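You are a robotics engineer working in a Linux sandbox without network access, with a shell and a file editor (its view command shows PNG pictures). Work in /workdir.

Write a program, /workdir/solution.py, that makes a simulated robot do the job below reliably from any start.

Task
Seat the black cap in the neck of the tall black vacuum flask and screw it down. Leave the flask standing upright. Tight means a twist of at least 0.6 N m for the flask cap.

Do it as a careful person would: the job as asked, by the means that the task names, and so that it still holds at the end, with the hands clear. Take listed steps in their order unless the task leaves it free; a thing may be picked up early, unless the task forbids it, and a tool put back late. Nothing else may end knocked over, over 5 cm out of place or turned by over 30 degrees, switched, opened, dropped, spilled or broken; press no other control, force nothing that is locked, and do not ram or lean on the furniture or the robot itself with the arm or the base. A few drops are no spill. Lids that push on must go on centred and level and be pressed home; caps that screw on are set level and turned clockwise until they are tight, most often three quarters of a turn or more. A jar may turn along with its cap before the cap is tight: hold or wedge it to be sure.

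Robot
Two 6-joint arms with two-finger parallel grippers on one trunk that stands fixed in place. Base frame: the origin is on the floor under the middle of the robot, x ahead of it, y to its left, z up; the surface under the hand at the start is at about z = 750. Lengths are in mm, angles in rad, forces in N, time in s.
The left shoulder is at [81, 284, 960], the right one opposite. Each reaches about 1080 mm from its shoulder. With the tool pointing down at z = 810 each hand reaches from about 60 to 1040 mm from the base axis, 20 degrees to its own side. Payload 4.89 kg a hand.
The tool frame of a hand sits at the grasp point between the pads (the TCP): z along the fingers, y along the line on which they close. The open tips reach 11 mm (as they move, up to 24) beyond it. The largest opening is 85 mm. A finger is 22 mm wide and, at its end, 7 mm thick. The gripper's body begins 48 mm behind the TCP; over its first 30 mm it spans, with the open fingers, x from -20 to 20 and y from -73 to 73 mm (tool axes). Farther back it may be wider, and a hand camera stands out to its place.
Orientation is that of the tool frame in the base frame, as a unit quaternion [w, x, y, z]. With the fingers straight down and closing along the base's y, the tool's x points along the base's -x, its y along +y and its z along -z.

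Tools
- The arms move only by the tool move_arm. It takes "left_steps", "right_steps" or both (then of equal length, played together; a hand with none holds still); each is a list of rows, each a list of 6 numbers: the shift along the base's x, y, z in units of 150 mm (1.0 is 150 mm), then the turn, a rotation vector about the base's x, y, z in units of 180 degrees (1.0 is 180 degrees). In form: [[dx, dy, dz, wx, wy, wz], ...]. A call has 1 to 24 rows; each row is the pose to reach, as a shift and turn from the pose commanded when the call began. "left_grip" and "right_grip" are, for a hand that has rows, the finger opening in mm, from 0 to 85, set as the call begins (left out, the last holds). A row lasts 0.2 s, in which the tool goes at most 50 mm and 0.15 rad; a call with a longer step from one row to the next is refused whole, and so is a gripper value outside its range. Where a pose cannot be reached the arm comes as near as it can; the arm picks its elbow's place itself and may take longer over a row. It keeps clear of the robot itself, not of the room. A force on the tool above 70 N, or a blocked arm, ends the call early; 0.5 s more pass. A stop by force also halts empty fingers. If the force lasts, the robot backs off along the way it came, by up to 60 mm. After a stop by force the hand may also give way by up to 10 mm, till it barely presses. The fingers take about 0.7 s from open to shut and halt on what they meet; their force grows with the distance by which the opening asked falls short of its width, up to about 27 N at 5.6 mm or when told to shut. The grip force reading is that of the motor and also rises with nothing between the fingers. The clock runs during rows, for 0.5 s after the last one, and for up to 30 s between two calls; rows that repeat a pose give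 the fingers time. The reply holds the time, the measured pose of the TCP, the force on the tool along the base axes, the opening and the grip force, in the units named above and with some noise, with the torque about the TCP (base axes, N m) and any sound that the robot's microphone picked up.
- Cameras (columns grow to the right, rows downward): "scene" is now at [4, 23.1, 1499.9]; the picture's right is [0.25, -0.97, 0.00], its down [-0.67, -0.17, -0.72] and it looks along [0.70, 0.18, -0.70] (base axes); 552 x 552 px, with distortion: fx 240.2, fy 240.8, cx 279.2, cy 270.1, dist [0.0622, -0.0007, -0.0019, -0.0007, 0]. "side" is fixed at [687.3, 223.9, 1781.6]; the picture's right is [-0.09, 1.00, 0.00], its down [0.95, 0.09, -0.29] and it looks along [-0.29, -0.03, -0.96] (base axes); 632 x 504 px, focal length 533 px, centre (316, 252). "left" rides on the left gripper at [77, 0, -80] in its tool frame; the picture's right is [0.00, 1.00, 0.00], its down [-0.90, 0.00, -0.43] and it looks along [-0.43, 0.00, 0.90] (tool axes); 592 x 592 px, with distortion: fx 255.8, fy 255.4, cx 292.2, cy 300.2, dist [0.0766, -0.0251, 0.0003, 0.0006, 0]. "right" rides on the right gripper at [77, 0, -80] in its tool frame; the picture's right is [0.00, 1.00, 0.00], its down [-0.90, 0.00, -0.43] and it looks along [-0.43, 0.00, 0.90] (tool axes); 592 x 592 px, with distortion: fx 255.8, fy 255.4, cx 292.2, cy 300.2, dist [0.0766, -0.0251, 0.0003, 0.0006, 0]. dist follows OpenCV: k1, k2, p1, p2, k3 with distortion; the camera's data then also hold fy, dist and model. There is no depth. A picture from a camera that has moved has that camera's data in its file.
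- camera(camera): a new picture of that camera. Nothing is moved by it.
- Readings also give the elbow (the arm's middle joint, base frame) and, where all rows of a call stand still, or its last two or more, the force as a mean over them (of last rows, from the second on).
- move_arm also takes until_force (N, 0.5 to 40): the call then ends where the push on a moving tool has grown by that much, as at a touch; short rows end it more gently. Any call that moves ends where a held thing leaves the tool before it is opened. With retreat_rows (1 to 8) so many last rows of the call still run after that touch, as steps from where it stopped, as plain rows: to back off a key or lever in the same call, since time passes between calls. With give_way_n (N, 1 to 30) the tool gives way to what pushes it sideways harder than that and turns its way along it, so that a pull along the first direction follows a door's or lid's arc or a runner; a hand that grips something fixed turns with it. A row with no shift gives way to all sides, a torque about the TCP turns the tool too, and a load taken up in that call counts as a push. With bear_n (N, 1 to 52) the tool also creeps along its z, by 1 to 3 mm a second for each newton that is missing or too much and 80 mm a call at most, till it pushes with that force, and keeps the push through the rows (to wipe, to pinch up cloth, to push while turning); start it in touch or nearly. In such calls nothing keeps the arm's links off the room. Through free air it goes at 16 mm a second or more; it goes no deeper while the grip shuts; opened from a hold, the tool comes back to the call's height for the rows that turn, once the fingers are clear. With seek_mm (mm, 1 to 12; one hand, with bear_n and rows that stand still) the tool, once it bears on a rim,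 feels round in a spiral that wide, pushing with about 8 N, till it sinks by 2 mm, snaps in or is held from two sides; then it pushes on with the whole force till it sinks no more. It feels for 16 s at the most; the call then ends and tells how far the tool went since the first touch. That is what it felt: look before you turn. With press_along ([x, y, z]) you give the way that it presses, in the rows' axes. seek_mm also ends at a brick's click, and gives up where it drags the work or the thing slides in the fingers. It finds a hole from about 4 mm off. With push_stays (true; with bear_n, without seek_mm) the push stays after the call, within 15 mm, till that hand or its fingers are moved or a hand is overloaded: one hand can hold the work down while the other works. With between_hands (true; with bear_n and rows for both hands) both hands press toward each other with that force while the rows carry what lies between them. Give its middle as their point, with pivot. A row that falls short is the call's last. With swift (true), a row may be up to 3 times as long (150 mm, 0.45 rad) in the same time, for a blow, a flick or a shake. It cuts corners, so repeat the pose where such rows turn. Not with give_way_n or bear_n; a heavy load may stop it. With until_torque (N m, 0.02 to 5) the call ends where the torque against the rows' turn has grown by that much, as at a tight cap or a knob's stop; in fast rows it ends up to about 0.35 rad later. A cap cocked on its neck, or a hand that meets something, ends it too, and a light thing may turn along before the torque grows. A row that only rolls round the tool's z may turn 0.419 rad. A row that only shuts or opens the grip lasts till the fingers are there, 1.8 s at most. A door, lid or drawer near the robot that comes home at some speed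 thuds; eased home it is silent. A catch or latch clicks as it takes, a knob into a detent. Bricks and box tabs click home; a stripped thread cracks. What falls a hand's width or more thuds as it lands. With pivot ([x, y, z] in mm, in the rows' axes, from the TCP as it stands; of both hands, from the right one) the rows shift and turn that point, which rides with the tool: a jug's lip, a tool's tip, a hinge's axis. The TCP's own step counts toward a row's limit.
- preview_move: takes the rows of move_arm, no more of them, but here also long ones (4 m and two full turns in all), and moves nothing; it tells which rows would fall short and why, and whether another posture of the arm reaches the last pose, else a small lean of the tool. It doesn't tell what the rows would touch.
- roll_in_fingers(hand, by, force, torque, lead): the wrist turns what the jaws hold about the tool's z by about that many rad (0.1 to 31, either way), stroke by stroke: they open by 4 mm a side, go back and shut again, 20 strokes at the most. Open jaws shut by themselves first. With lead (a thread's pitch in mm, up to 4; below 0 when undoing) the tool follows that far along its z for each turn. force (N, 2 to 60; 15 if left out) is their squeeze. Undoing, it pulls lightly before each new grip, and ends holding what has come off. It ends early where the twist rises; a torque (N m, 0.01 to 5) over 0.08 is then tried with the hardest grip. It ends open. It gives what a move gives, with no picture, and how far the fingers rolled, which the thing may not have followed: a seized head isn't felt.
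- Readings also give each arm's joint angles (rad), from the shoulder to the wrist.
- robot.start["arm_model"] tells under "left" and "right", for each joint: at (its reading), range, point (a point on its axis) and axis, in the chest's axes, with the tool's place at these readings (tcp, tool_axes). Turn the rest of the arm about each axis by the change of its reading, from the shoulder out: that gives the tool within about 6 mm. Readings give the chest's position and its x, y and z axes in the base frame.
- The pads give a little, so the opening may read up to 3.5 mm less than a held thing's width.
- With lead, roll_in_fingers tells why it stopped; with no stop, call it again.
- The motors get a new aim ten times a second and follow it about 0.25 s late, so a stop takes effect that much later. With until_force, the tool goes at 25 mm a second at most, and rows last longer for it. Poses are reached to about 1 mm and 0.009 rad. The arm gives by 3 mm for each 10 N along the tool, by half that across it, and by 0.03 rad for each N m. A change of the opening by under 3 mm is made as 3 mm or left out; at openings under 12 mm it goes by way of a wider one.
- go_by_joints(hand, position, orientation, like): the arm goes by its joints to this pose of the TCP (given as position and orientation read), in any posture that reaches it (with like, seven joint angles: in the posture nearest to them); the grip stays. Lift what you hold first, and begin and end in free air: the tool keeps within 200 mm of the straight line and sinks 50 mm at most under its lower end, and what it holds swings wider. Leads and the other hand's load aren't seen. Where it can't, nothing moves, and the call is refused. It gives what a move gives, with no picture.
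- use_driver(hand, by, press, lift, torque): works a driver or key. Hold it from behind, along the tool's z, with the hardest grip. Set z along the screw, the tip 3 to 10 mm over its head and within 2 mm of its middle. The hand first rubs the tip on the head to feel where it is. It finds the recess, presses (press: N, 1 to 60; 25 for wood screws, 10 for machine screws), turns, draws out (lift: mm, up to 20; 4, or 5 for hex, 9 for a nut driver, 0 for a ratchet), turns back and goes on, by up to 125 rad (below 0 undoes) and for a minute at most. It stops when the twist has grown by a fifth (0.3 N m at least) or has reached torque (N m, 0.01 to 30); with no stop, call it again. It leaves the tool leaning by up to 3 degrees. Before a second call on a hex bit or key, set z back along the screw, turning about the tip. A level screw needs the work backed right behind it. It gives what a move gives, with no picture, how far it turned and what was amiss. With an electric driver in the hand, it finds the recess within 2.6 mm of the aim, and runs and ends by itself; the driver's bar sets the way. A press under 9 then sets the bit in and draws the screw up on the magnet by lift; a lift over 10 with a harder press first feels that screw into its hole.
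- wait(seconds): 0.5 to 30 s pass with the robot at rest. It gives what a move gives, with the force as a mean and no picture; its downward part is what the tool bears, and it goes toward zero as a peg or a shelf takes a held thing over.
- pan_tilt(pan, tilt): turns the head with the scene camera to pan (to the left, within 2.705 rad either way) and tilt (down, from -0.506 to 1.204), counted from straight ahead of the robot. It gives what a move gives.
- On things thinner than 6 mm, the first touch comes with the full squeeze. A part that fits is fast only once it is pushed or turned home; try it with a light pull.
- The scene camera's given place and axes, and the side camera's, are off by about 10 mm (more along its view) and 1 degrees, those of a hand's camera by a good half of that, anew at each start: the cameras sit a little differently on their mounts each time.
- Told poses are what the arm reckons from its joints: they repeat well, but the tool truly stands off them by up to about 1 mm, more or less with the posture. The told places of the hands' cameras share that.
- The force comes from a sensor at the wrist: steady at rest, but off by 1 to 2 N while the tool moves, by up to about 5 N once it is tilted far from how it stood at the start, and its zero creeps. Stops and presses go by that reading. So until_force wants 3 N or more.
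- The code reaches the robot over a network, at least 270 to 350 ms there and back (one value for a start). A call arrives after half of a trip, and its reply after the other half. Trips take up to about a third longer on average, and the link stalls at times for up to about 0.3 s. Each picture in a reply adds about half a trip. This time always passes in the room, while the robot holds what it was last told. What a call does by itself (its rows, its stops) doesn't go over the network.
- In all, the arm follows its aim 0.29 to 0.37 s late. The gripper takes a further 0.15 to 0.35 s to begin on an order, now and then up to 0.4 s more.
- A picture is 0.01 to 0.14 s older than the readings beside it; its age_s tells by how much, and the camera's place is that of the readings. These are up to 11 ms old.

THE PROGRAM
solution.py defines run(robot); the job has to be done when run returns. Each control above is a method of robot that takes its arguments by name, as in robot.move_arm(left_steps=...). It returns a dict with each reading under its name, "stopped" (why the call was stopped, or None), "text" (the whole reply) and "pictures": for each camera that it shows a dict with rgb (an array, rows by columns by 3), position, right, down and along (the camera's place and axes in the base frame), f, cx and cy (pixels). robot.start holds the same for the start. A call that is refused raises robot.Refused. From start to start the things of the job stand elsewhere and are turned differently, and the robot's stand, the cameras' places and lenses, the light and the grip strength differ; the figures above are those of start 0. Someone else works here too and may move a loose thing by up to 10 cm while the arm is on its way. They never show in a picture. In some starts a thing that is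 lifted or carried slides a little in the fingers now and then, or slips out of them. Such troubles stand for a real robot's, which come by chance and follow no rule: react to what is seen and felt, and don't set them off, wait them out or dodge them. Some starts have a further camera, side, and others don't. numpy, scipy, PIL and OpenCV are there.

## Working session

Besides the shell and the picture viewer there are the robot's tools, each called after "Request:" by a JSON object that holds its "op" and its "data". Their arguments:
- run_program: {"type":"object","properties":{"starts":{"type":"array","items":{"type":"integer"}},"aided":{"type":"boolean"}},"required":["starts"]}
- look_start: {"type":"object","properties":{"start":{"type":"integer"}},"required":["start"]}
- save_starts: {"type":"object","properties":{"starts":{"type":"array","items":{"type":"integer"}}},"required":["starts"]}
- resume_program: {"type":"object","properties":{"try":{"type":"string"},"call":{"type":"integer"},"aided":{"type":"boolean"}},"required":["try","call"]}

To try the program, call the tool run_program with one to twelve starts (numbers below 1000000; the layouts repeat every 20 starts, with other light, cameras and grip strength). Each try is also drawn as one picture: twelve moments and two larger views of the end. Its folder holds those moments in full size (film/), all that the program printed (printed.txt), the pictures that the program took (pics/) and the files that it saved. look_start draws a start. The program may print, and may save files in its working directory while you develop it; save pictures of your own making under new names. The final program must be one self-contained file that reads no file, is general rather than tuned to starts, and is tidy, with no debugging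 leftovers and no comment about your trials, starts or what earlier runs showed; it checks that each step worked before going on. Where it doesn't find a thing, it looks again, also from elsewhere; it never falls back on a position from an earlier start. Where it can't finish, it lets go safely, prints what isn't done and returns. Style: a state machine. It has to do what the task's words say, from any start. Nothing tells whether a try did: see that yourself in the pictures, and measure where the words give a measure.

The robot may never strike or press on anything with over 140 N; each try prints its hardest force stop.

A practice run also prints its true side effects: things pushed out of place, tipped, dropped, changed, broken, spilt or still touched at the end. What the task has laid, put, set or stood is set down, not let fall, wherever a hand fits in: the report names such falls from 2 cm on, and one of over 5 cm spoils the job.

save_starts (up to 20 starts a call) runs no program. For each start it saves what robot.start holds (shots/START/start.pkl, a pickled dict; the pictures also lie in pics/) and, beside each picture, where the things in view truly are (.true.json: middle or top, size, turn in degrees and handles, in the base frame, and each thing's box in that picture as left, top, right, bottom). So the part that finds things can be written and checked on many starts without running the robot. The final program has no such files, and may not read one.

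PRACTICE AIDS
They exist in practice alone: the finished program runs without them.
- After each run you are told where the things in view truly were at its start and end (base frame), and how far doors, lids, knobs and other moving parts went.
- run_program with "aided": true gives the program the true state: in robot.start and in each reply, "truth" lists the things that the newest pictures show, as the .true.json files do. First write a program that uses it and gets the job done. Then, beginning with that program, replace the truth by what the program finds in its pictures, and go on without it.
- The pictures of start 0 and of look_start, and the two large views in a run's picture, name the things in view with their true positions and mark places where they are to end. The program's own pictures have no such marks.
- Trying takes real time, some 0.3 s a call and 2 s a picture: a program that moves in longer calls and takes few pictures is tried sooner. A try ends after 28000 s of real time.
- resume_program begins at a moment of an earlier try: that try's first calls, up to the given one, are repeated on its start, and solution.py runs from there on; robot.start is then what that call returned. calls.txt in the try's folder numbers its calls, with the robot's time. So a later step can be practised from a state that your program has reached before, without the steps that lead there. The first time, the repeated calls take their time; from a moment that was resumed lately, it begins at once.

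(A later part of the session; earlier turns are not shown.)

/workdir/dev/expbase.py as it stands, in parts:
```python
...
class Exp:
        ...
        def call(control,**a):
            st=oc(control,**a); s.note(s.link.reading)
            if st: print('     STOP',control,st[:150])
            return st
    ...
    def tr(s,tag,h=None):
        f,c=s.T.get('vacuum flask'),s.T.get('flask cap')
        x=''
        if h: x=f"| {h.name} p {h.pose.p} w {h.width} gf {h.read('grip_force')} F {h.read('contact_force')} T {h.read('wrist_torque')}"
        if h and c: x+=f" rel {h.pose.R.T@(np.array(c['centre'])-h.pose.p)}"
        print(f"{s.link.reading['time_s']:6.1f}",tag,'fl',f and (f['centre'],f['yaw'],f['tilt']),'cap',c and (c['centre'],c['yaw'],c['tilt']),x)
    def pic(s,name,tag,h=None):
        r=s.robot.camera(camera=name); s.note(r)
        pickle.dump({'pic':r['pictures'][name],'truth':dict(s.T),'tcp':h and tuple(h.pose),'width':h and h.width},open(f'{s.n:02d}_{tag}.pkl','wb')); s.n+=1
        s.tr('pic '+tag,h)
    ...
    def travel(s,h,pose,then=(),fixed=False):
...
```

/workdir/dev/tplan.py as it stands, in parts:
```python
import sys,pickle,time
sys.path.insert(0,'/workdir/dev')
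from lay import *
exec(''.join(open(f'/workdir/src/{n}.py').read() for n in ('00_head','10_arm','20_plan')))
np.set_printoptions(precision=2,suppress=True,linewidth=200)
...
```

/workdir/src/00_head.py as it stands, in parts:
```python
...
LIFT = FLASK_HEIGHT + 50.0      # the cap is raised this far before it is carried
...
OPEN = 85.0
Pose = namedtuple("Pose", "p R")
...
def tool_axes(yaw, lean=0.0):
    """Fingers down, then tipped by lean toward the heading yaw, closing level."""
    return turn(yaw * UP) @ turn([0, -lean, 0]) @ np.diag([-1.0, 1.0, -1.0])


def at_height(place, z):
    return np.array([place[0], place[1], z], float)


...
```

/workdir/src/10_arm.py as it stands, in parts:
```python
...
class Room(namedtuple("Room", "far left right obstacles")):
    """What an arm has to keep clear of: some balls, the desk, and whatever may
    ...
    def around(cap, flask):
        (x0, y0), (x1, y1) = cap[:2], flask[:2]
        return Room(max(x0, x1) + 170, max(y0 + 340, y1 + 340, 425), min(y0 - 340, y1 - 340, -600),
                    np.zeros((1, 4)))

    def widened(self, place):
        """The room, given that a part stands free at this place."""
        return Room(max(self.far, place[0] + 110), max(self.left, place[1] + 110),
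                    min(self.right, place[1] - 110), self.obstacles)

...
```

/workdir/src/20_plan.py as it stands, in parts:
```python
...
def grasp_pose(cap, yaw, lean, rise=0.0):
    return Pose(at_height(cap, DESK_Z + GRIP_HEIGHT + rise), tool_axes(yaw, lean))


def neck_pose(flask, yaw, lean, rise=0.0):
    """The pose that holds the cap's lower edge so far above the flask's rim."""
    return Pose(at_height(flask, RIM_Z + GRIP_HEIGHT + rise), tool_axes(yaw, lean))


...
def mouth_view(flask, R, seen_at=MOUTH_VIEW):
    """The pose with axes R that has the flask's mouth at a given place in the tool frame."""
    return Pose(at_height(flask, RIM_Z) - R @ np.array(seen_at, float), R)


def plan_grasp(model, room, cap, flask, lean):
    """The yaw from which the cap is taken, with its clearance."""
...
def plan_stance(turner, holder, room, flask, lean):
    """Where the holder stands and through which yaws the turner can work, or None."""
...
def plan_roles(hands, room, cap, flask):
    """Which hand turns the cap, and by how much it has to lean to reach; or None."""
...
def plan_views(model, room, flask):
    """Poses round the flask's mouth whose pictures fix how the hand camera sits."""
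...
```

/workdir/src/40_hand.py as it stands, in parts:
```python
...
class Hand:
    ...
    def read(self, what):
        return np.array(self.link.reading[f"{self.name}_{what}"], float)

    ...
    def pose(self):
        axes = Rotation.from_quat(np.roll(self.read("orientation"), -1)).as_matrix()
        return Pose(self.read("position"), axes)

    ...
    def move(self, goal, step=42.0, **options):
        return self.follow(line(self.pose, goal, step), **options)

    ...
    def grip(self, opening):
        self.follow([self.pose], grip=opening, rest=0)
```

```bash
cd /workdir; cat > dev/exp3.py <<'E'

FL=np.array([(692,175),(439,17),(691,-197),(472,-5),(448,-127),(743,-252),(425,-176),(609,55),(704,-134),(525,-8),(609,4),(399,-130),(791,100),(781,-88),(685,-319),(521,-95),(778,-189),(856,-104),(589,-13),(553,-147)],float)
CP=np.array([(550,170),(540,160),(600,125),(595,115),(610,175),(655,115),(610,125),(605,165),(460,175),(645,125),(605,115),(550,115),(600,170),(540,110),(645,115),(690,20),(595,110),(605,125),(645,175),(655,125)],float)
def run(robot):
    s=Exp(robot)
    pickle.dump({k:v for k,v in robot.start.items()},open('start.pkl','wb'))
    f0=s.flask; k=np.argmin(norm(FL-f0,axis=1)); cap0=CP[k]
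    s.room=Room.around(cap0,s.flask)
    T,H,lean=plan_roles(s.hands,s.room,cap0,s.flask)
    views=plan_views(T.model,s.room,s.flask)
    for i in (0,3,7): s.travel(T,views[i],views); s.pic(T.name,f'view{i}',T)
    yaw,free=plan_grasp(T.model,s.room,cap0,s.flask,lean)
    s.travel(T,grasp_pose(cap0,yaw,lean,LIFT),[grasp_pose(cap0,yaw,lean,r) for r in(0,100,200)])
    s.pic(T.name,'caphigh',T)
    out=[f'layout {k} {T.name} cap {s.cap} flask {f0}']
    for attempt in range(3):
        for _ in range(3):
            c0=s.cap
            yaw,free=plan_grasp(T.model,s.room.widened(c0),c0,s.flask,lean)
            s.travel(T,grasp_pose(c0,yaw,lean,LIFT),[grasp_pose(c0,yaw,lean,r) for r in(0,100,200)])
            T.move(grasp_pose(c0,yaw,lean,60)); s.pic(T.name,f'cap60',T)
            if norm(c0-s.cap)<3: break
            out.append(f'NUDGE cap {c0} {s.cap}')
            T.move(grasp_pose(c0,yaw,lean,LIFT))
        T.move(grasp_pose(s.cap,yaw,lean),step=20); s.tr('down',T)
        T.grip(0); s.tr('gripped',T)
        stop=T.move(grasp_pose(c0,yaw,lean,LIFT)); s.tr('lifted',T)
        if not stop:
            st=plan_stance(T.model,H.model,s.room,s.flask,lean)
            try: s.travel(T,mouth_view(s.flask,tool_axes(st.seat_yaw,lean)),[neck_pose(s.flask,st.seat_yaw,lean,-20)])
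            except Trouble: stop='x'
        c=s.T['flask cap']
        if not stop:
            s.pic(T.name,'aim',T); c=s.T['flask cap']
            out.append(f"held rel {T.pose.R.T@(np.array(c['centre'])-T.pose.p)} tilt {c['tilt']} gf {T.read('grip_force')}")
            break
        z=T.pose.p[2]
        T.grip(OPEN); s.link.call('wait',seconds=2); s.pic('scene','lost'); s.pic(T.name,'lost',T); c=s.T['flask cap']
        out.append(f"DROP at {z:.0f} -> {c['centre']} tilt {c['tilt']}")
        if c['tilt']>5: break
        T.move(Pose(at_height(T.pose.p,776+LIFT),T.pose.R))
    if norm(f0-s.flask)>3: out.append(f'NUDGE flask {s.flask}')
    print(' '*2000); print('SUM',*out,sep=' | ')
E
cat src/00_head.py src/10_arm.py src/20_plan.py src/40_hand.py dev/expbase.py dev/exp3.py > solution.py
```

```text
(no output)
```

Request:
{"op": "run_program", "data": {"starts": [34,35,36,37,38,39,40,41,42,43,44,45], "aided": true}}

```text
start 34: the program ran to its end; ended at 34 s after 16 calls; force stops 0; side effects: flask/cap is still touched; picture: runs/014_start34/film.png
truly, at the start (base frame, mm): vacuum flask middle [685.0, -319.0, 897.0], turned 29.0 degrees
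truly, at the end (base frame, mm): vacuum flask middle [685.0, -319.0, 897.0], turned 29.0 degrees; flask cap middle [662.0, -274.0, 1116.0], turned 174.0 degrees; wide lead plug middle [600.0, -419.0, 754.0], turned 90.0 degrees; narrow lead plug middle [865.0, -379.0, 754.0], turned 90.0 degrees
 lifted fl ([685.0, -319.0, 897.0], 29.0, 0) cap ([650.0, 120.0, 1118.0], 90.0, 0) | right p [ 650.1  120.1 1121.5] w 61.6 gf 42.2 F [-0.3  0.5 -0.7] T [-0.08 -0.05 -0.02] rel [ 0.15 -0.03  3.5 ]
  33.2 pic aim fl ([685.0, -319.0, 897.0], 29.0, 0) cap ([662.0, -275.0, 1116.0], 174.0, 0) | right p [ 662.4 -274.5 1119.8] w 61.6 gf 42.7 F [-0.5  0.1 -0.7] T [ 0.01 -0.07 -0.01] rel [0.25 0.59 3.8 ]
                                                                                                                                                                                                                                                                                                                                                                                                                                                                                                                                                                                                                                                                                                                                                                                                                                                                                                                                                                                                                                                                                                                                                                                                                                                                                                                                                                                                                                                                                                                                                                                                                                                                                                                                                                      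                                                                                                                                                                                                                                                                                                          
SUM | layout 14 right cap [650. 120.] flask [ 685. -319.] | held rel [0.25 0.59 3.8 ] tilt 0 gf 42.7

start 35: the program ran to its end; ended at 35 s after 17 calls; force stops 0; side effects: flask/cap is still touched; picture: runs/014_start35/film.png
truly, at the start (base frame, mm): vacuum flask middle [521.0, -95.0, 897.0], turned 61.0 degrees
truly, at the end (base frame, mm): vacuum flask middle [521.0, -95.0, 897.0], turned 61.0 degrees; flask cap middle [528.0, -46.0, 1117.0], turned -165.0 degrees
 29.9 lifted fl ([521.0, -95.0, 897.0], 61.0, 0) cap ([700.0, 21.0, 1118.0], 90.0, 0) | left p [ 699.8   20.1 1121.2] w 62.0 gf 22.7 F [ 0.  -0.1 -1.4] T [ 0.02 -0.01 -0.01] rel [0.16 0.91 3.2 ]
  34.5 pic aim fl ([521.0, -95.0, 897.0], 61.0, 0) cap ([528.0, -46.0, 1117.0], -165.0, 0) | left p [ 527.6  -45.6 1120.2] w 62.0 gf 22.5 F [ 0.3  0.1 -0.8] T [-0.01  0.04 -0.01] rel [ 0.37 -0.44  3.2 ]
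                                                                                                                                                                                                                                                                                                                                                                                                                                                                                                                                                                                                                                                                                                                                                                                                                                                                                                                                                                                                                                                                                                                                                                                                                                                                                                                                                                                                                                                                                                                                                                                                                                                                                                                                                                                                                                                                                                                                                                                                                                                                                
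SUM | layout 15 left cap [700.  20.] flask [521. -95.] | held rel [ 0.37 -0.44  3.2 ] tilt 0 gf 22.5

start 36: the program ran to its end; ended at 35 s after 17 calls; force stops 0; side effects: flask/cap is still touched; picture: runs/014_start36/film.png
truly, at the start (base frame, mm): vacuum flask middle [778.0, -189.0, 897.0], turned 80.0 degrees; wide lead plug middle [550.0, -419.0, 754.0], turned 90.0 degrees
truly, at the end (base frame, mm): vacuum flask middle [778.0, -189.0, 897.0], turned 80.0 degrees; flask cap middle [747.0, -149.0, 1117.0], turned -179.0 degrees; narrow lead plug middle [815.0, -379.0, 754.0], turned 90.0 degrees
 30.4 lifted fl ([778.0, -189.0, 897.0], 80.0, 0) cap ([598.0, 120.0, 1119.0], 88.0, 0) | right p [ 599.3  119.8 1121.4] w 61.6 gf 27.4 F [ 0.1 -0.1 -0.9] T [0. 0. 0.] rel [0.96 0.9  2.4 ]
  34.6 pic aim fl ([778.0, -189.0, 897.0], 80.0, 0) cap ([747.0, -149.0, 1117.0], -179.0, 1) | right p [ 747.4 -149.1 1119.6] w 61.6 gf 26.9 F [ 0.6  0.1 -0.2] T [-0.03  0.1   0.01] rel [-0.33  0.25  2.6 ]
                                                                                                                                                                                                                                                                                                                                                                                                                                                                                                                                                                                                                                                                                                                                                                                                                                                                                                                                                                                                                                                                                                                                                                                                                                                                                                                                                                                            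                                                                                                                                                                                                                                                                                                                                                                                                                                                                                                                                                                                                                                                                                    
SUM | layout 16 right cap [600. 120.] flask [ 778. -189.] | held rel [-0.33  0.25  2.6 ] tilt 1 gf 26.9

start 37: the program ran to its end; ended at 36 s after 17 calls; force stops 0; side effects: flask/cap is still touched; picture: runs/014_start37/film.png
truly, at the start (base frame, mm): vacuum flask middle [856.0, -104.0, 897.0], turned 0.0 degrees; flask cap middle [600.0, 120.0, 773.0], turned 90.0 degrees
truly, at the end (base frame, mm): vacuum flask middle [856.0, -104.0, 897.0], turned 0.0 degrees; flask cap middle [858.0, -93.0, 1130.0], turned 137.0 degrees; laptop lid middle [1208.0, -120.0, 865.0], turned to 115.5 degrees (shut 0.0, open 115.0)
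truly, parts that move: laptop lid turns from 0 (shut) to 115 (open) degrees: 115.5 at the start, 115.5 to 115.5 on the way, 115.5 at the end
fted fl ([856.0, -104.0, 897.0], 0.0, 0) cap ([600.0, 120.0, 1118.0], 90.0, 0) | right p [ 599.9  120.1 1120.9] w 61.6 gf 37.1 F [-0.6 -0.1  0. ] T [ 0.   -0.1  -0.03] rel [ 1.24 -0.15  2.62]
  35.1 pic aim fl ([856.0, -104.0, 897.0], 0.0, 0) cap ([858.0, -93.0, 1131.0], 137.0, 0) | right p [ 857.8  -92.5 1133.8] w 61.6 gf 36.5 F [-0.1 -0.7 -0.2] T [ 0.06 -0.01 -0.01] rel [ 1.65 -0.25  2.31]
                                                                                                                                                                                                                                                                                                                                                                                                                                                                                                                                                                                                                                                                                                                                                                                                                                                                                                                                                                                                                                                                                                                                                                                                                                                                                                                                                                                                                                                                                                                                                                                                                                                                                                                                                                                                                                                                                                                                       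                                                                                                                                         
SUM | layout 17 right cap [600. 120.] flask [ 856. -104.] | held rel [ 1.65 -0.25  2.31] tilt 0 gf 36.5

start 38: the program ran to its end; ended at 34 s after 16 calls; force stops 0; side effects: flask/cap is still touched; picture: runs/014_start38/film.png
truly, at the start (base frame, mm): vacuum flask middle [589.0, -13.0, 897.0], turned 177.0 degrees
truly, at the end (base frame, mm): vacuum flask middle [589.0, -13.0, 897.0], turned 177.0 degrees; flask cap middle [588.0, 39.0, 1116.0], turned -167.0 degrees
 lifted fl ([589.0, -13.0, 897.0], 177.0, 0) cap ([650.0, 170.0, 1117.0], 89.0, 0) | left p [ 649.6  169.7 1121.3] w 61.0 gf 26.5 F [ 0.1  0.2 -0.7] T [-0.04  0.03  0.  ] rel [-0.34  0.35  4.3 ]
  33.1 pic aim fl ([589.0, -13.0, 897.0], 177.0, 0) cap ([588.0, 39.0, 1116.0], -167.0, 0) | left p [ 588.2   37.2 1119.3] w 61.0 gf 26.3 F [ 0.1  0.3 -0.7] T [-0.04  0.01  0.01] rel [-1.81  0.13  3.3 ]
                                                                                                                                                                                                                                                                                                                                                                                                                                                                                                                                                                                                                                                                                                                                                                                                                                                                                                                                                                                                                                                                                                                                                                                                                                                                                                                                                                                      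                                                                                                                                                                                                                                                                                                                                                                                                                                                                                                                                                                                                                                                                                          
SUM | layout 18 left cap [650. 170.] flask [589. -13.] | held rel [-1.81  0.13  3.3 ] tilt 0 gf 26.3

start 39: the program ran to its end; ended at 37 s after 17 calls; force stops 0; side effects: flask/cap is still touched; picture: runs/014_start39/film.png
truly, at the start (base frame, mm): vacuum flask middle [553.0, -147.0, 897.0], turned -27.0 degrees
truly, at the end (base frame, mm): vacuum flask middle [553.0, -147.0, 897.0], turned -27.0 degrees; flask cap middle [561.0, -98.0, 1116.0], turned -174.0 degrees
ed fl ([553.0, -147.0, 897.0], -27.0, 0) cap ([650.0, 120.0, 1117.0], 89.0, 0) | left p [ 649.9  120.3 1120.8] w 61.5 gf 41.0 F [ 0.8  0.4 -1.4] T [-0.06  0.12 -0.02] rel [-0.19 -0.26  3.8 ]
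  36.3 pic aim fl ([553.0, -147.0, 897.0], -27.0, 0) cap ([561.0, -98.0, 1116.0], -174.0, 0) | left p [ 560.9  -97.9 1119.7] w 61.5 gf 40.7 F [ 1.2  0.6 -0.9] T [-0.08  0.17  0.  ] rel [ 0.09 -0.12  3.7 ]
                                                                                                                                                                                                                                                                                                                                                                                                                                                                                                                                                                                                                                                                                                                                                                                                                                                                                                                                                                                                                                                                                                                                                                                                                                                                                                                                                                                                                                                                                                                                                                                                                                                                                                                                                                                                                                                                                                                                                                                                                                                                                
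SUM | layout 19 left cap [650. 120.] flask [ 553. -147.] | held rel [ 0.09 -0.12  3.7 ] tilt 0 gf 40.7

start 40: the program ran to its end; ended at 33 s after 16 calls; force stops 0; side effects: flask/cap is still touched; picture: runs/014_start40/film.png
truly, at the start (base frame, mm): vacuum flask middle [692.0, 175.0, 897.0], turned 32.0 degrees; large notepad middle [450.0, 790.0, 1236.0], turned 174.0 degrees
truly, at the end (base frame, mm): vacuum flask middle [692.0, 175.0, 897.0], turned 32.0 degrees; flask cap middle [675.0, 223.0, 1116.0], turned -147.0 degrees
.4 lifted fl ([692.0, 175.0, 897.0], 32.0, 0) cap ([550.0, 170.0, 1117.0], 90.0, 0) | left p [ 549.6  169.9 1120.9] w 61.2 gf 31.9 F [-0.1  0.3 -0.3] T [-0.05 -0.02 -0.02] rel [-0.36  0.19  3.9 ]
  32.5 pic aim fl ([692.0, 175.0, 897.0], 32.0, 0) cap ([675.0, 223.0, 1116.0], -147.0, 0) | left p [ 675.1  222.1 1119.8] w 61.2 gf 32.0 F [-0.4 -0.2  0. ] T [ 0.   -0.07  0.  ] rel [-0.88 -0.22  3.8 ]
                                                                                                                                                                                                                                                                                                                                                                                                                                                                                                                                                                                                                                                                                                                                                                                                                                                                                                                                                                                                                                                                                                                                                                                                                                                                                                                                                                                                                                                              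                                                                                                                                                                                                                                                                                                                                                                                                                                                                                                                                                                                                                  
SUM | layout 0 left cap [550. 170.] flask [692. 175.] | held rel [-0.88 -0.22  3.8 ] tilt 0 gf 32.0

start 41: the program ran to its end; ended at 37 s after 17 calls; force stops 0; side effects: flask/cap is still touched; picture: runs/014_start41/film.png
truly, at the start (base frame, mm): vacuum flask middle [439.0, 17.0, 897.0], turned -32.0 degrees
truly, at the end (base frame, mm): vacuum flask middle [439.0, 17.0, 897.0], turned -32.0 degrees; flask cap middle [442.0, 67.0, 1116.0], turned -170.0 degrees
1.5 lifted fl ([439.0, 17.0, 897.0], -32.0, 0) cap ([550.0, 170.0, 1118.0], 90.0, 0) | left p [ 549.9  169.9 1121.8] w 61.0 gf 29.9 F [ 0.7 -0.3 -1. ] T [ 0.05  0.1  -0.01] rel [-0.08  0.11  3.8 ]
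  36.1 pic aim fl ([439.0, 17.0, 897.0], -32.0, 0) cap ([442.0, 67.0, 1116.0], -170.0, 0) | left p [ 441.4   66.9 1119.1] w 61.0 gf 30.3 F [ 0.4  0.3 -0.7] T [-0.04  0.07  0.01] rel [-0.12 -0.59  3.1 ]
                                                                                                                                                                                                                                                                                                                                                                                                                                                                                                                                                                                                                                                                                                                                                                                                                                                                                                                                                                                                                                                                                                                                                                                                                                                                                                                                                                                                                                                                                                                                                                                                                                                                                                                                                                                                                                                                                                                                                                                                                                                                                
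SUM | layout 1 left cap [550. 170.] flask [439.  17.] | held rel [-0.12 -0.59  3.1 ] tilt 0 gf 30.3

start 42: the program ran to its end; ended at 33 s after 16 calls; force stops 0; side effects: flask/cap is still touched; picture: runs/014_start42/film.png
truly, at the start (base frame, mm): vacuum flask middle [691.0, -197.0, 897.0], turned -116.0 degrees
truly, at the end (base frame, mm): vacuum flask middle [691.0, -197.0, 897.0], turned -116.0 degrees; flask cap middle [660.0, -157.0, 1119.0], turned 179.0 degrees
l ([691.0, -197.0, 897.0], -116.0, 0) cap ([600.0, 120.0, 1122.0], 86.0, 0) | right p [ 599.7  119.6 1121.6] w 61.6 gf 37.4 F [-0.3 -0.1 -0.7] T [ 0.03 -0.01 -0.02] rel [-0.48  0.16 -0.4 ]
  32.1 pic aim fl ([691.0, -197.0, 897.0], -116.0, 0) cap ([660.0, -157.0, 1119.0], 179.0, 0) | right p [ 660.6 -156.9 1119.5] w 61.6 gf 36.7 F [ 0.2 -0.3 -0.6] T [ 0.02  0.06 -0.02] rel [-0.28  0.54  0.5 ]
                                                                                                                                                                                                                                                                                                                                                                                                                                                                                                                                                                                                                                                                                                                                                                                                                                                                                                                                                                                                                                                                                                                                                                                                                                                                                                                                                                                                                                                                                                                                 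                                                                                                                                                                                                                                                                                                                                                                                                                                                                                                                                               
SUM | layout 2 right cap [600. 120.] flask [ 691. -197.] | held rel [-0.28  0.54  0.5 ] tilt 0 gf 36.7

start 43: the program ran to its end; ended at 35 s after 17 calls; force stops 0; side effects: flask/cap is still touched; picture: runs/014_start43/film.png
truly, at the start (base frame, mm): vacuum flask middle [472.0, -5.0, 897.0], turned 69.0 degrees
truly, at the end (base frame, mm): vacuum flask middle [472.0, -5.0, 897.0], turned 69.0 degrees; flask cap middle [475.0, 44.0, 1115.0], turned -166.0 degrees
]
  30.0 lifted fl ([472.0, -5.0, 897.0], 69.0, 0) cap ([600.0, 120.0, 1117.0], 90.0, 0) | left p [ 599.8  119.8 1121.3] w 61.6 gf 26.7 F [-0.2 -0.2  0. ] T [ 0.04 -0.02  0.  ] rel [-0.13  0.26  4.3 ]
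  34.5 pic aim fl ([472.0, -5.0, 897.0], 69.0, 0) cap ([475.0, 44.0, 1115.0], -166.0, 1) | left p [ 474.2   44.7 1119.1] w 61.6 gf 27.3 F [ 0.8 -0.3 -0.4] T [0.05 0.12 0.  ] rel [ 0.66 -0.88  4.09]
                                                                                                                                                                                                                                                                                                                                                                                                                                                                                                                                                                                                                                                                                                                                                                                                                                                                                                                                                                                                                                                                                                                                                                                                                                                                                                                                                                                                                                                                                                                                                                                                                                                                                                                                                                                                                                                                                                                                                                                                                                                                                
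SUM | layout 3 left cap [600. 120.] flask [472.  -5.] | held rel [ 0.66 -0.88  4.09] tilt 1 gf 27.3

start 44: the program ran to its end; ended at 34 s after 17 calls; force stops 0; side effects: flask/cap is still touched; picture: runs/014_start44/film.png
truly, at the start (base frame, mm): vacuum flask middle [448.0, -127.0, 897.0], turned 53.0 degrees; flask cap middle [600.0, 170.0, 773.0], turned 90.0 degrees
truly, at the end (base frame, mm): vacuum flask middle [448.0, -127.0, 897.0], turned 53.0 degrees; flask cap middle [409.0, -95.0, 1104.0], turned -171.0 degrees
ed fl ([448.0, -127.0, 897.0], 53.0, 0) cap ([601.0, 171.0, 1117.0], 90.0, 0) | right p [ 600.3  170.  1120.7] w 61.6 gf 26.4 F [-0.5  0.2 -1.2] T [-0.03 -0.08  0.  ] rel [-1.18  0.36  3.69]
  33.8 pic aim fl ([448.0, -127.0, 897.0], 53.0, 0) cap ([409.0, -95.0, 1104.0], -171.0, 0) | right p [ 409.5  -95.5 1120.5] w 61.6 gf 27.1 F [ 0.5  0.1 -0.9] T [-0.01  0.06 -0.01] rel [-0.6  -0.07 16.5 ]
                                                                                                                                                                                                                                                                                                                                                                                                                                                                                                                                                                                                                                                                                                                                                                                                                                                                                                                                                                                                                                                                                                                                                                                                                                                                                                                                                                                                                                                                        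                                                                                                                                                                                                                                                                                                                                                                                                                                                                                                                                                                                                        
SUM | layout 4 right cap [600. 170.] flask [ 448. -127.] | held rel [-0.6  -0.07 16.5 ] tilt 0 gf 27.1

start 45: the program ran to its end; ended at 35 s after 16 calls; force stops 0; side effects: flask/cap is still touched; picture: runs/014_start45/film.png
truly, at the start (base frame, mm): vacuum flask middle [743.0, -252.0, 897.0], turned -140.0 degrees
truly, at the end (base frame, mm): vacuum flask middle [743.0, -252.0, 897.0], turned -140.0 degrees; flask cap middle [716.0, -210.0, 1116.0], turned 179.0 degrees; narrow lead plug middle [865.0, -379.0, 754.0], turned 90.0 degrees; wide lead plug middle [600.0, -419.0, 754.0], turned 90.0 degrees
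d fl ([743.0, -252.0, 897.0], -140.0, 0) cap ([649.0, 120.0, 1117.0], 90.0, 0) | right p [ 649.5  119.8 1120.7] w 61.6 gf 28.6 F [ 0.7  0.  -0.5] T [ 0.04  0.08 -0.03] rel [0.32 0.44 3.7 ]
  33.8 pic aim fl ([743.0, -252.0, 897.0], -140.0, 0) cap ([716.0, -210.0, 1116.0], 179.0, 0) | right p [ 715.9 -210.2 1120.1] w 61.6 gf 28.3 F [ 0.   0.4 -0.4] T [-0.03  0.   -0.01] rel [-0.11 -0.18  4.1 ]
                                                                                                                                                                                                                                                                                                                                                                                                                                                                                                                                                                                                                                                                                                                                                                                                                                                                                                                                                                                                                                                                                                                                                                                                                                                                                                                                                                                                                                                                                                                                                                                                                                                                                                                                                                                                                                                                                                                                                                                                                                                                                
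SUM | layout 5 right cap [650. 120.] flask [ 743. -252.] | held rel [-0.11 -0.18  4.1 ] tilt 0 gf 28.3
```

```bash
cd /workdir; python3 - <<'E'
s=open('dev/exp3.py').read()
s=s.replace("def run(robot):\n","import sys\ndef run(robot):\n    out0=sys.stdout; sys.stdout=open('log.txt','w',buffering=1)\n")
s=s.replace("print(' '*2000); print('SUM',*out,sep=' | ')","sys.stdout=out0; print(*out[1:],sep=' | ')")
s=s.replace("for i in (0,3,7):","for i in (7,):")
open('dev/exp3.py','w').write(s)
E
cat src/00_head.py src/10_arm.py src/20_plan.py src/40_hand.py dev/expbase.py dev/exp3.py > solution.py
```

```text
(no output)
```

Request:
{"op": "run_program", "data": {"starts": [46,47,48,49,50,51,52,53,54,55,56,57], "aided": true}}

```text
start 46: the program ran to its end; ended at 26 s after 15 calls; force stops 0; side effects: flask/cap tipped; picture: runs/015_start46/film.png
truly, at the start (base frame, mm): vacuum flask middle [425.0, -176.0, 897.0], turned -40.0 degrees
truly, at the end (base frame, mm): vacuum flask middle [425.0, -176.0, 897.0], turned -40.0 degrees; flask cap middle [558.0, 174.0, 773.0], turned -16.0 degrees
DROP at 950 -> [558.0, 174.0, 773.0] tilt 180

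start 47: the program ran to its end; ended at 27 s after 13 calls; force stops 0; side effects: flask/cap is still touched; picture: runs/015_start47/film.png
truly, at the start (base frame, mm): vacuum flask middle [609.0, 55.0, 897.0], turned 20.0 degrees; flask cap middle [600.0, 170.0, 773.0], turned 90.0 degrees
truly, at the end (base frame, mm): vacuum flask middle [609.0, 55.0, 897.0], turned 20.0 degrees; flask cap middle [602.0, 105.0, 1117.0], turned -109.0 degrees
held rel [0.18 0.11 3.2 ] tilt 0 gf 32.9

start 48: the program ran to its end; ended at 28 s after 13 calls; force stops 0; side effects: flask/cap is still touched; picture: runs/015_start48/film.png
truly, at the start (base frame, mm): vacuum flask middle [704.0, -134.0, 897.0], turned -126.0 degrees
truly, at the end (base frame, mm): vacuum flask middle [704.0, -134.0, 897.0], turned -126.0 degrees; flask cap middle [670.0, -98.0, 1116.0], turned 177.0 degrees; narrow lead plug middle [665.0, -329.0, 754.0], turned 90.0 degrees
truly, parts that move: laptop lid turns from 0 (shut) to 115 (open) degrees: 115.5 at the start, 115.5 to 115.5 on the way, 115.5 at the end
held rel [0.85 0.12 3.5 ] tilt 1 gf 26.1

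start 49: the program ran to its end; ended at 28 s after 13 calls; force stops 0; side effects: flask/cap is still touched; picture: runs/015_start49/film.png
truly, at the start (base frame, mm): vacuum flask middle [525.0, -8.0, 897.0], turned 62.0 degrees
truly, at the end (base frame, mm): vacuum flask middle [525.0, -8.0, 897.0], turned 62.0 degrees; flask cap middle [526.0, 42.0, 1116.0], turned -166.0 degrees
held rel [-0.19  0.11  3.8 ] tilt 0 gf 26.4

start 50: the program ran to its end; ended at 27 s after 12 calls; force stops 0; side effects: flask/cap is still touched; picture: runs/015_start50/film.png
truly, at the start (base frame, mm): vacuum flask middle [609.0, 4.0, 897.0], turned 165.0 degrees
truly, at the end (base frame, mm): vacuum flask middle [609.0, 4.0, 897.0], turned 165.0 degrees; flask cap middle [605.0, 54.0, 1117.0], turned -120.0 degrees
held rel [-0.43  0.56  3.  ] tilt 0 gf 26.4

start 51: the program ran to its end; ended at 26 s after 13 calls; force stops 0; side effects: flask/cap is still touched; picture: runs/015_start51/film.png
truly, at the start (base frame, mm): vacuum flask middle [399.0, -130.0, 897.0], turned 77.0 degrees
truly, at the end (base frame, mm): vacuum flask middle [399.0, -130.0, 897.0], turned 77.0 degrees; flask cap middle [359.0, -100.0, 1116.0], turned -164.0 degrees
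held rel [ 0.09 -0.06  3.9 ] tilt 0 gf 28.3

start 52: the program ran to its end; ended at 26 s after 12 calls; force stops 0; side effects: flask/cap is still touched; picture: runs/015_start52/film.png
truly, at the start (base frame, mm): vacuum flask middle [791.0, 100.0, 897.0], turned -113.0 degrees
truly, at the end (base frame, mm): vacuum flask middle [791.0, 100.0, 897.0], turned -113.0 degrees; flask cap middle [777.0, 148.0, 1116.0], turned -152.0 degrees
held rel [0.06 0.2  3.3 ] tilt 1 gf 44.3

start 53: the program ran to its end; ended at 28 s after 13 calls; force stops 0; side effects: flask/cap is still touched; picture: runs/015_start53/film.png
truly, at the start (base frame, mm): vacuum flask middle [781.0, -88.0, 897.0], turned -157.0 degrees; flask cap middle [550.0, 120.0, 773.0], turned 90.0 degrees
truly, at the end (base frame, mm): vacuum flask middle [781.0, -88.0, 897.0], turned -157.0 degrees; flask cap middle [746.0, -52.0, 1102.0], turned -179.0 degrees
truly, parts that move: laptop lid turns from 0 (shut) to 115 (open) degrees: 115.5 at the start, 115.5 to 115.5 on the way, 115.5 at the end
held rel [-0.25  0.27 18.3 ] tilt 1 gf 29.0

start 54: the program ran to its end; ended at 25 s after 12 calls; force stops 0; side effects: flask/cap is still touched; picture: runs/015_start54/film.png
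truly, at the start (base frame, mm): vacuum flask middle [685.0, -319.0, 897.0], turned 29.0 degrees
truly, at the end (base frame, mm): vacuum flask middle [685.0, -319.0, 897.0], turned 29.0 degrees; flask cap middle [663.0, -274.0, 1117.0], turned 172.0 degrees; wide lead plug middle [600.0, -419.0, 754.0], turned 90.0 degrees; narrow lead plug middle [865.0, -379.0, 754.0], turned 90.0 degrees
held rel [ 0.23 -0.68  2.9 ] tilt 0 gf 38.9

start 55: the program ran to its end; ended at 26 s after 13 calls; force stops 0; side effects: flask/cap is still touched; picture: runs/015_start55/film.png
truly, at the start (base frame, mm): vacuum flask middle [521.0, -95.0, 897.0], turned 61.0 degrees
truly, at the end (base frame, mm): vacuum flask middle [521.0, -95.0, 897.0], turned 61.0 degrees; flask cap middle [527.0, -45.0, 1116.0], turned -165.0 degrees
held rel [-0.4  -0.06  3.7 ] tilt 0 gf 27.9

start 56: the program ran to its end; ended at 26 s after 12 calls; force stops 0; side effects: flask/cap is still touched; picture: runs/015_start56/film.png
truly, at the start (base frame, mm): vacuum flask middle [778.0, -189.0, 897.0], turned 80.0 degrees
truly, at the end (base frame, mm): vacuum flask middle [778.0, -189.0, 897.0], turned 80.0 degrees; flask cap middle [748.0, -150.0, 1117.0], turned -178.0 degrees; narrow lead plug middle [815.0, -379.0, 754.0], turned 90.0 degrees
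held rel [0.52 0.14 2.8 ] tilt 0 gf 26.1

start 57: the program ran to its end; ended at 25 s after 12 calls; force stops 0; side effects: flask/cap is still touched; picture: runs/015_start57/film.png
truly, at the start (base frame, mm): vacuum flask middle [856.0, -104.0, 897.0], turned 0.0 degrees
truly, at the end (base frame, mm): vacuum flask middle [856.0, -104.0, 897.0], turned 0.0 degrees; flask cap middle [857.0, -91.0, 1130.0], turned 137.0 degrees; laptop lid middle [1208.0, -120.0, 865.0], turned to 115.5 degrees (shut 0.0, open 115.0)
truly, parts that move: laptop lid turns from 0 (shut) to 115 (open) degrees: 115.5 at the start, 115.5 to 115.5 on the way, 115.5 at the end
held rel [ 1.16 -0.02  4.  ] tilt 0 gf 32.9
```

Request:
{"op": "run_program", "data": {"starts": [58,59,60,61,62,63,64,65,66,67,68,69], "aided": true}}

```text
start 58: the program ran to its end; ended at 27 s after 13 calls; force stops 0; side effects: flask/cap is still touched; picture: runs/016_start58/film.png
truly, at the start (base frame, mm): vacuum flask middle [589.0, -13.0, 897.0], turned 177.0 degrees
truly, at the end (base frame, mm): vacuum flask middle [589.0, -13.0, 897.0], turned 177.0 degrees; flask cap middle [587.0, 36.0, 1117.0], turned -167.0 degrees
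held rel [ 1.32 -0.05  3.49] tilt 0 gf 42.2

start 59: the program ran to its end; ended at 28 s after 13 calls; force stops 0; side effects: flask/cap is still touched; picture: runs/016_start59/film.png
truly, at the start (base frame, mm): vacuum flask middle [553.0, -147.0, 897.0], turned -27.0 degrees
truly, at the end (base frame, mm): vacuum flask middle [553.0, -147.0, 897.0], turned -27.0 degrees; flask cap middle [561.0, -99.0, 1116.0], turned -173.0 degrees
held rel [ 0.52 -0.49  4.  ] tilt 0 gf 36.6

start 60: the program ran to its end; ended at 27 s after 12 calls; force stops 0; side effects: flask/cap is still touched; picture: runs/016_start60/film.png
truly, at the start (base frame, mm): vacuum flask middle [692.0, 175.0, 897.0], turned 32.0 degrees
truly, at the end (base frame, mm): vacuum flask middle [692.0, 175.0, 897.0], turned 32.0 degrees; flask cap middle [675.0, 221.0, 1116.0], turned -147.0 degrees
held rel [1.14 0.73 3.19] tilt 0 gf 40.7

start 61: the program ran to its end; ended at 29 s after 13 calls; force stops 0; side effects: flask/cap is still touched; picture: runs/016_start61/film.png
truly, at the start (base frame, mm): vacuum flask middle [439.0, 17.0, 897.0], turned -32.0 degrees
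truly, at the end (base frame, mm): vacuum flask middle [439.0, 17.0, 897.0], turned -32.0 degrees; flask cap middle [442.0, 66.0, 1117.0], turned -170.0 degrees
held rel [ 0.66 -0.55  2.8 ] tilt 1 gf 26.7

start 62: the program ran to its end; ended at 28 s after 13 calls; force stops 0; side effects: flask/cap is still touched; picture: runs/016_start62/film.png
truly, at the start (base frame, mm): vacuum flask middle [691.0, -197.0, 897.0], turned -116.0 degrees; flask cap middle [600.0, 120.0, 773.0], turned 90.0 degrees
truly, at the end (base frame, mm): vacuum flask middle [691.0, -197.0, 897.0], turned -116.0 degrees; flask cap middle [661.0, -158.0, 1116.0], turned -177.0 degrees
held rel [ 0.72 -0.09  3.9 ] tilt 0 gf 34.3

start 63: the program ran to its end; ended at 27 s after 13 calls; force stops 0; side effects: flask/cap is still touched; picture: runs/016_start63/film.png
truly, at the start (base frame, mm): vacuum flask middle [472.0, -5.0, 897.0], turned 69.0 degrees
truly, at the end (base frame, mm): vacuum flask middle [472.0, -5.0, 897.0], turned 69.0 degrees; flask cap middle [475.0, 44.0, 1109.0], turned -171.0 degrees
held rel [ 1.5  -0.23 11.2 ] tilt 0 gf 36.1

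start 64: the program ran to its end; ended at 25 s after 12 calls; force stops 0; side effects: flask/cap is still touched; picture: runs/016_start64/film.png
truly, at the start (base frame, mm): vacuum flask middle [448.0, -127.0, 897.0], turned 53.0 degrees
truly, at the end (base frame, mm): vacuum flask middle [448.0, -127.0, 897.0], turned 53.0 degrees; flask cap middle [410.0, -96.0, 1116.0], turned -167.0 degrees
held rel [0.4  0.32 3.6 ] tilt 0 gf 41.1

start 65: the program ran to its end; ended at 26 s after 12 calls; force stops 0; side effects: flask/cap is still touched; picture: runs/016_start65/film.png
truly, at the start (base frame, mm): vacuum flask middle [743.0, -252.0, 897.0], turned -140.0 degrees
truly, at the end (base frame, mm): vacuum flask middle [743.0, -252.0, 897.0], turned -140.0 degrees; flask cap middle [716.0, -208.0, 1104.0], turned 172.0 degrees; narrow lead plug middle [865.0, -379.0, 754.0], turned 90.0 degrees; wide lead plug middle [600.0, -419.0, 754.0], turned 90.0 degrees
held rel [-1.17 -0.71 15.9 ] tilt 1 gf 27.5

start 66: the program ran to its end; ended at 28 s after 13 calls; force stops 0; side effects: flask/cap is still touched; picture: runs/016_start66/film.png
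truly, at the start (base frame, mm): vacuum flask middle [425.0, -176.0, 897.0], turned -40.0 degrees; flask cap middle [600.0, 120.0, 773.0], turned 90.0 degrees
truly, at the end (base frame, mm): vacuum flask middle [425.0, -176.0, 897.0], turned -40.0 degrees; flask cap middle [389.0, -141.0, 1121.0], turned -173.0 degrees
held rel [-0.5   0.49 -0.6 ] tilt 1 gf 37.3

start 67: the program ran to its end; ended at 28 s after 13 calls; force stops 0; side effects: flask/cap is still touched; picture: runs/016_start67/film.png
truly, at the start (base frame, mm): vacuum flask middle [609.0, 55.0, 897.0], turned 20.0 degrees
truly, at the end (base frame, mm): vacuum flask middle [609.0, 55.0, 897.0], turned 20.0 degrees; flask cap middle [601.0, 105.0, 1117.0], turned -110.0 degrees
held rel [-0.98  0.57  3.  ] tilt 0 gf 22.4

start 68: the program ran to its end; ended at 34 s after 16 calls; force stops 0; side effects: flask/cap tipped; picture: runs/016_start68/film.png
truly, at the start (base frame, mm): vacuum flask middle [704.0, -134.0, 897.0], turned -126.0 degrees; flask cap middle [450.0, 170.0, 773.0], turned 90.0 degrees
truly, at the end (base frame, mm): vacuum flask middle [704.0, -134.0, 897.0], turned -126.0 degrees; flask cap middle [773.0, -11.0, 775.0], turned 37.0 degrees
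truly, parts that move: laptop lid turns from 0 (shut) to 115 (open) degrees: 115.5 at the start, 115.5 to 115.5 on the way, 115.5 at the end
DROP at 1120 -> [773.0, -11.0, 775.0] tilt 139

start 69: the program ran to its end; ended at 26 s after 13 calls; force stops 0; side effects: flask/cap is still touched; picture: runs/016_start69/film.png
truly, at the start (base frame, mm): vacuum flask middle [525.0, -8.0, 897.0], turned 62.0 degrees
truly, at the end (base frame, mm): vacuum flask middle [525.0, -8.0, 897.0], turned 62.0 degrees; flask cap middle [525.0, 42.0, 1113.0], turned -168.0 degrees
held rel [-0.19 -0.11  6.9 ] tilt 0 gf 23.9
```

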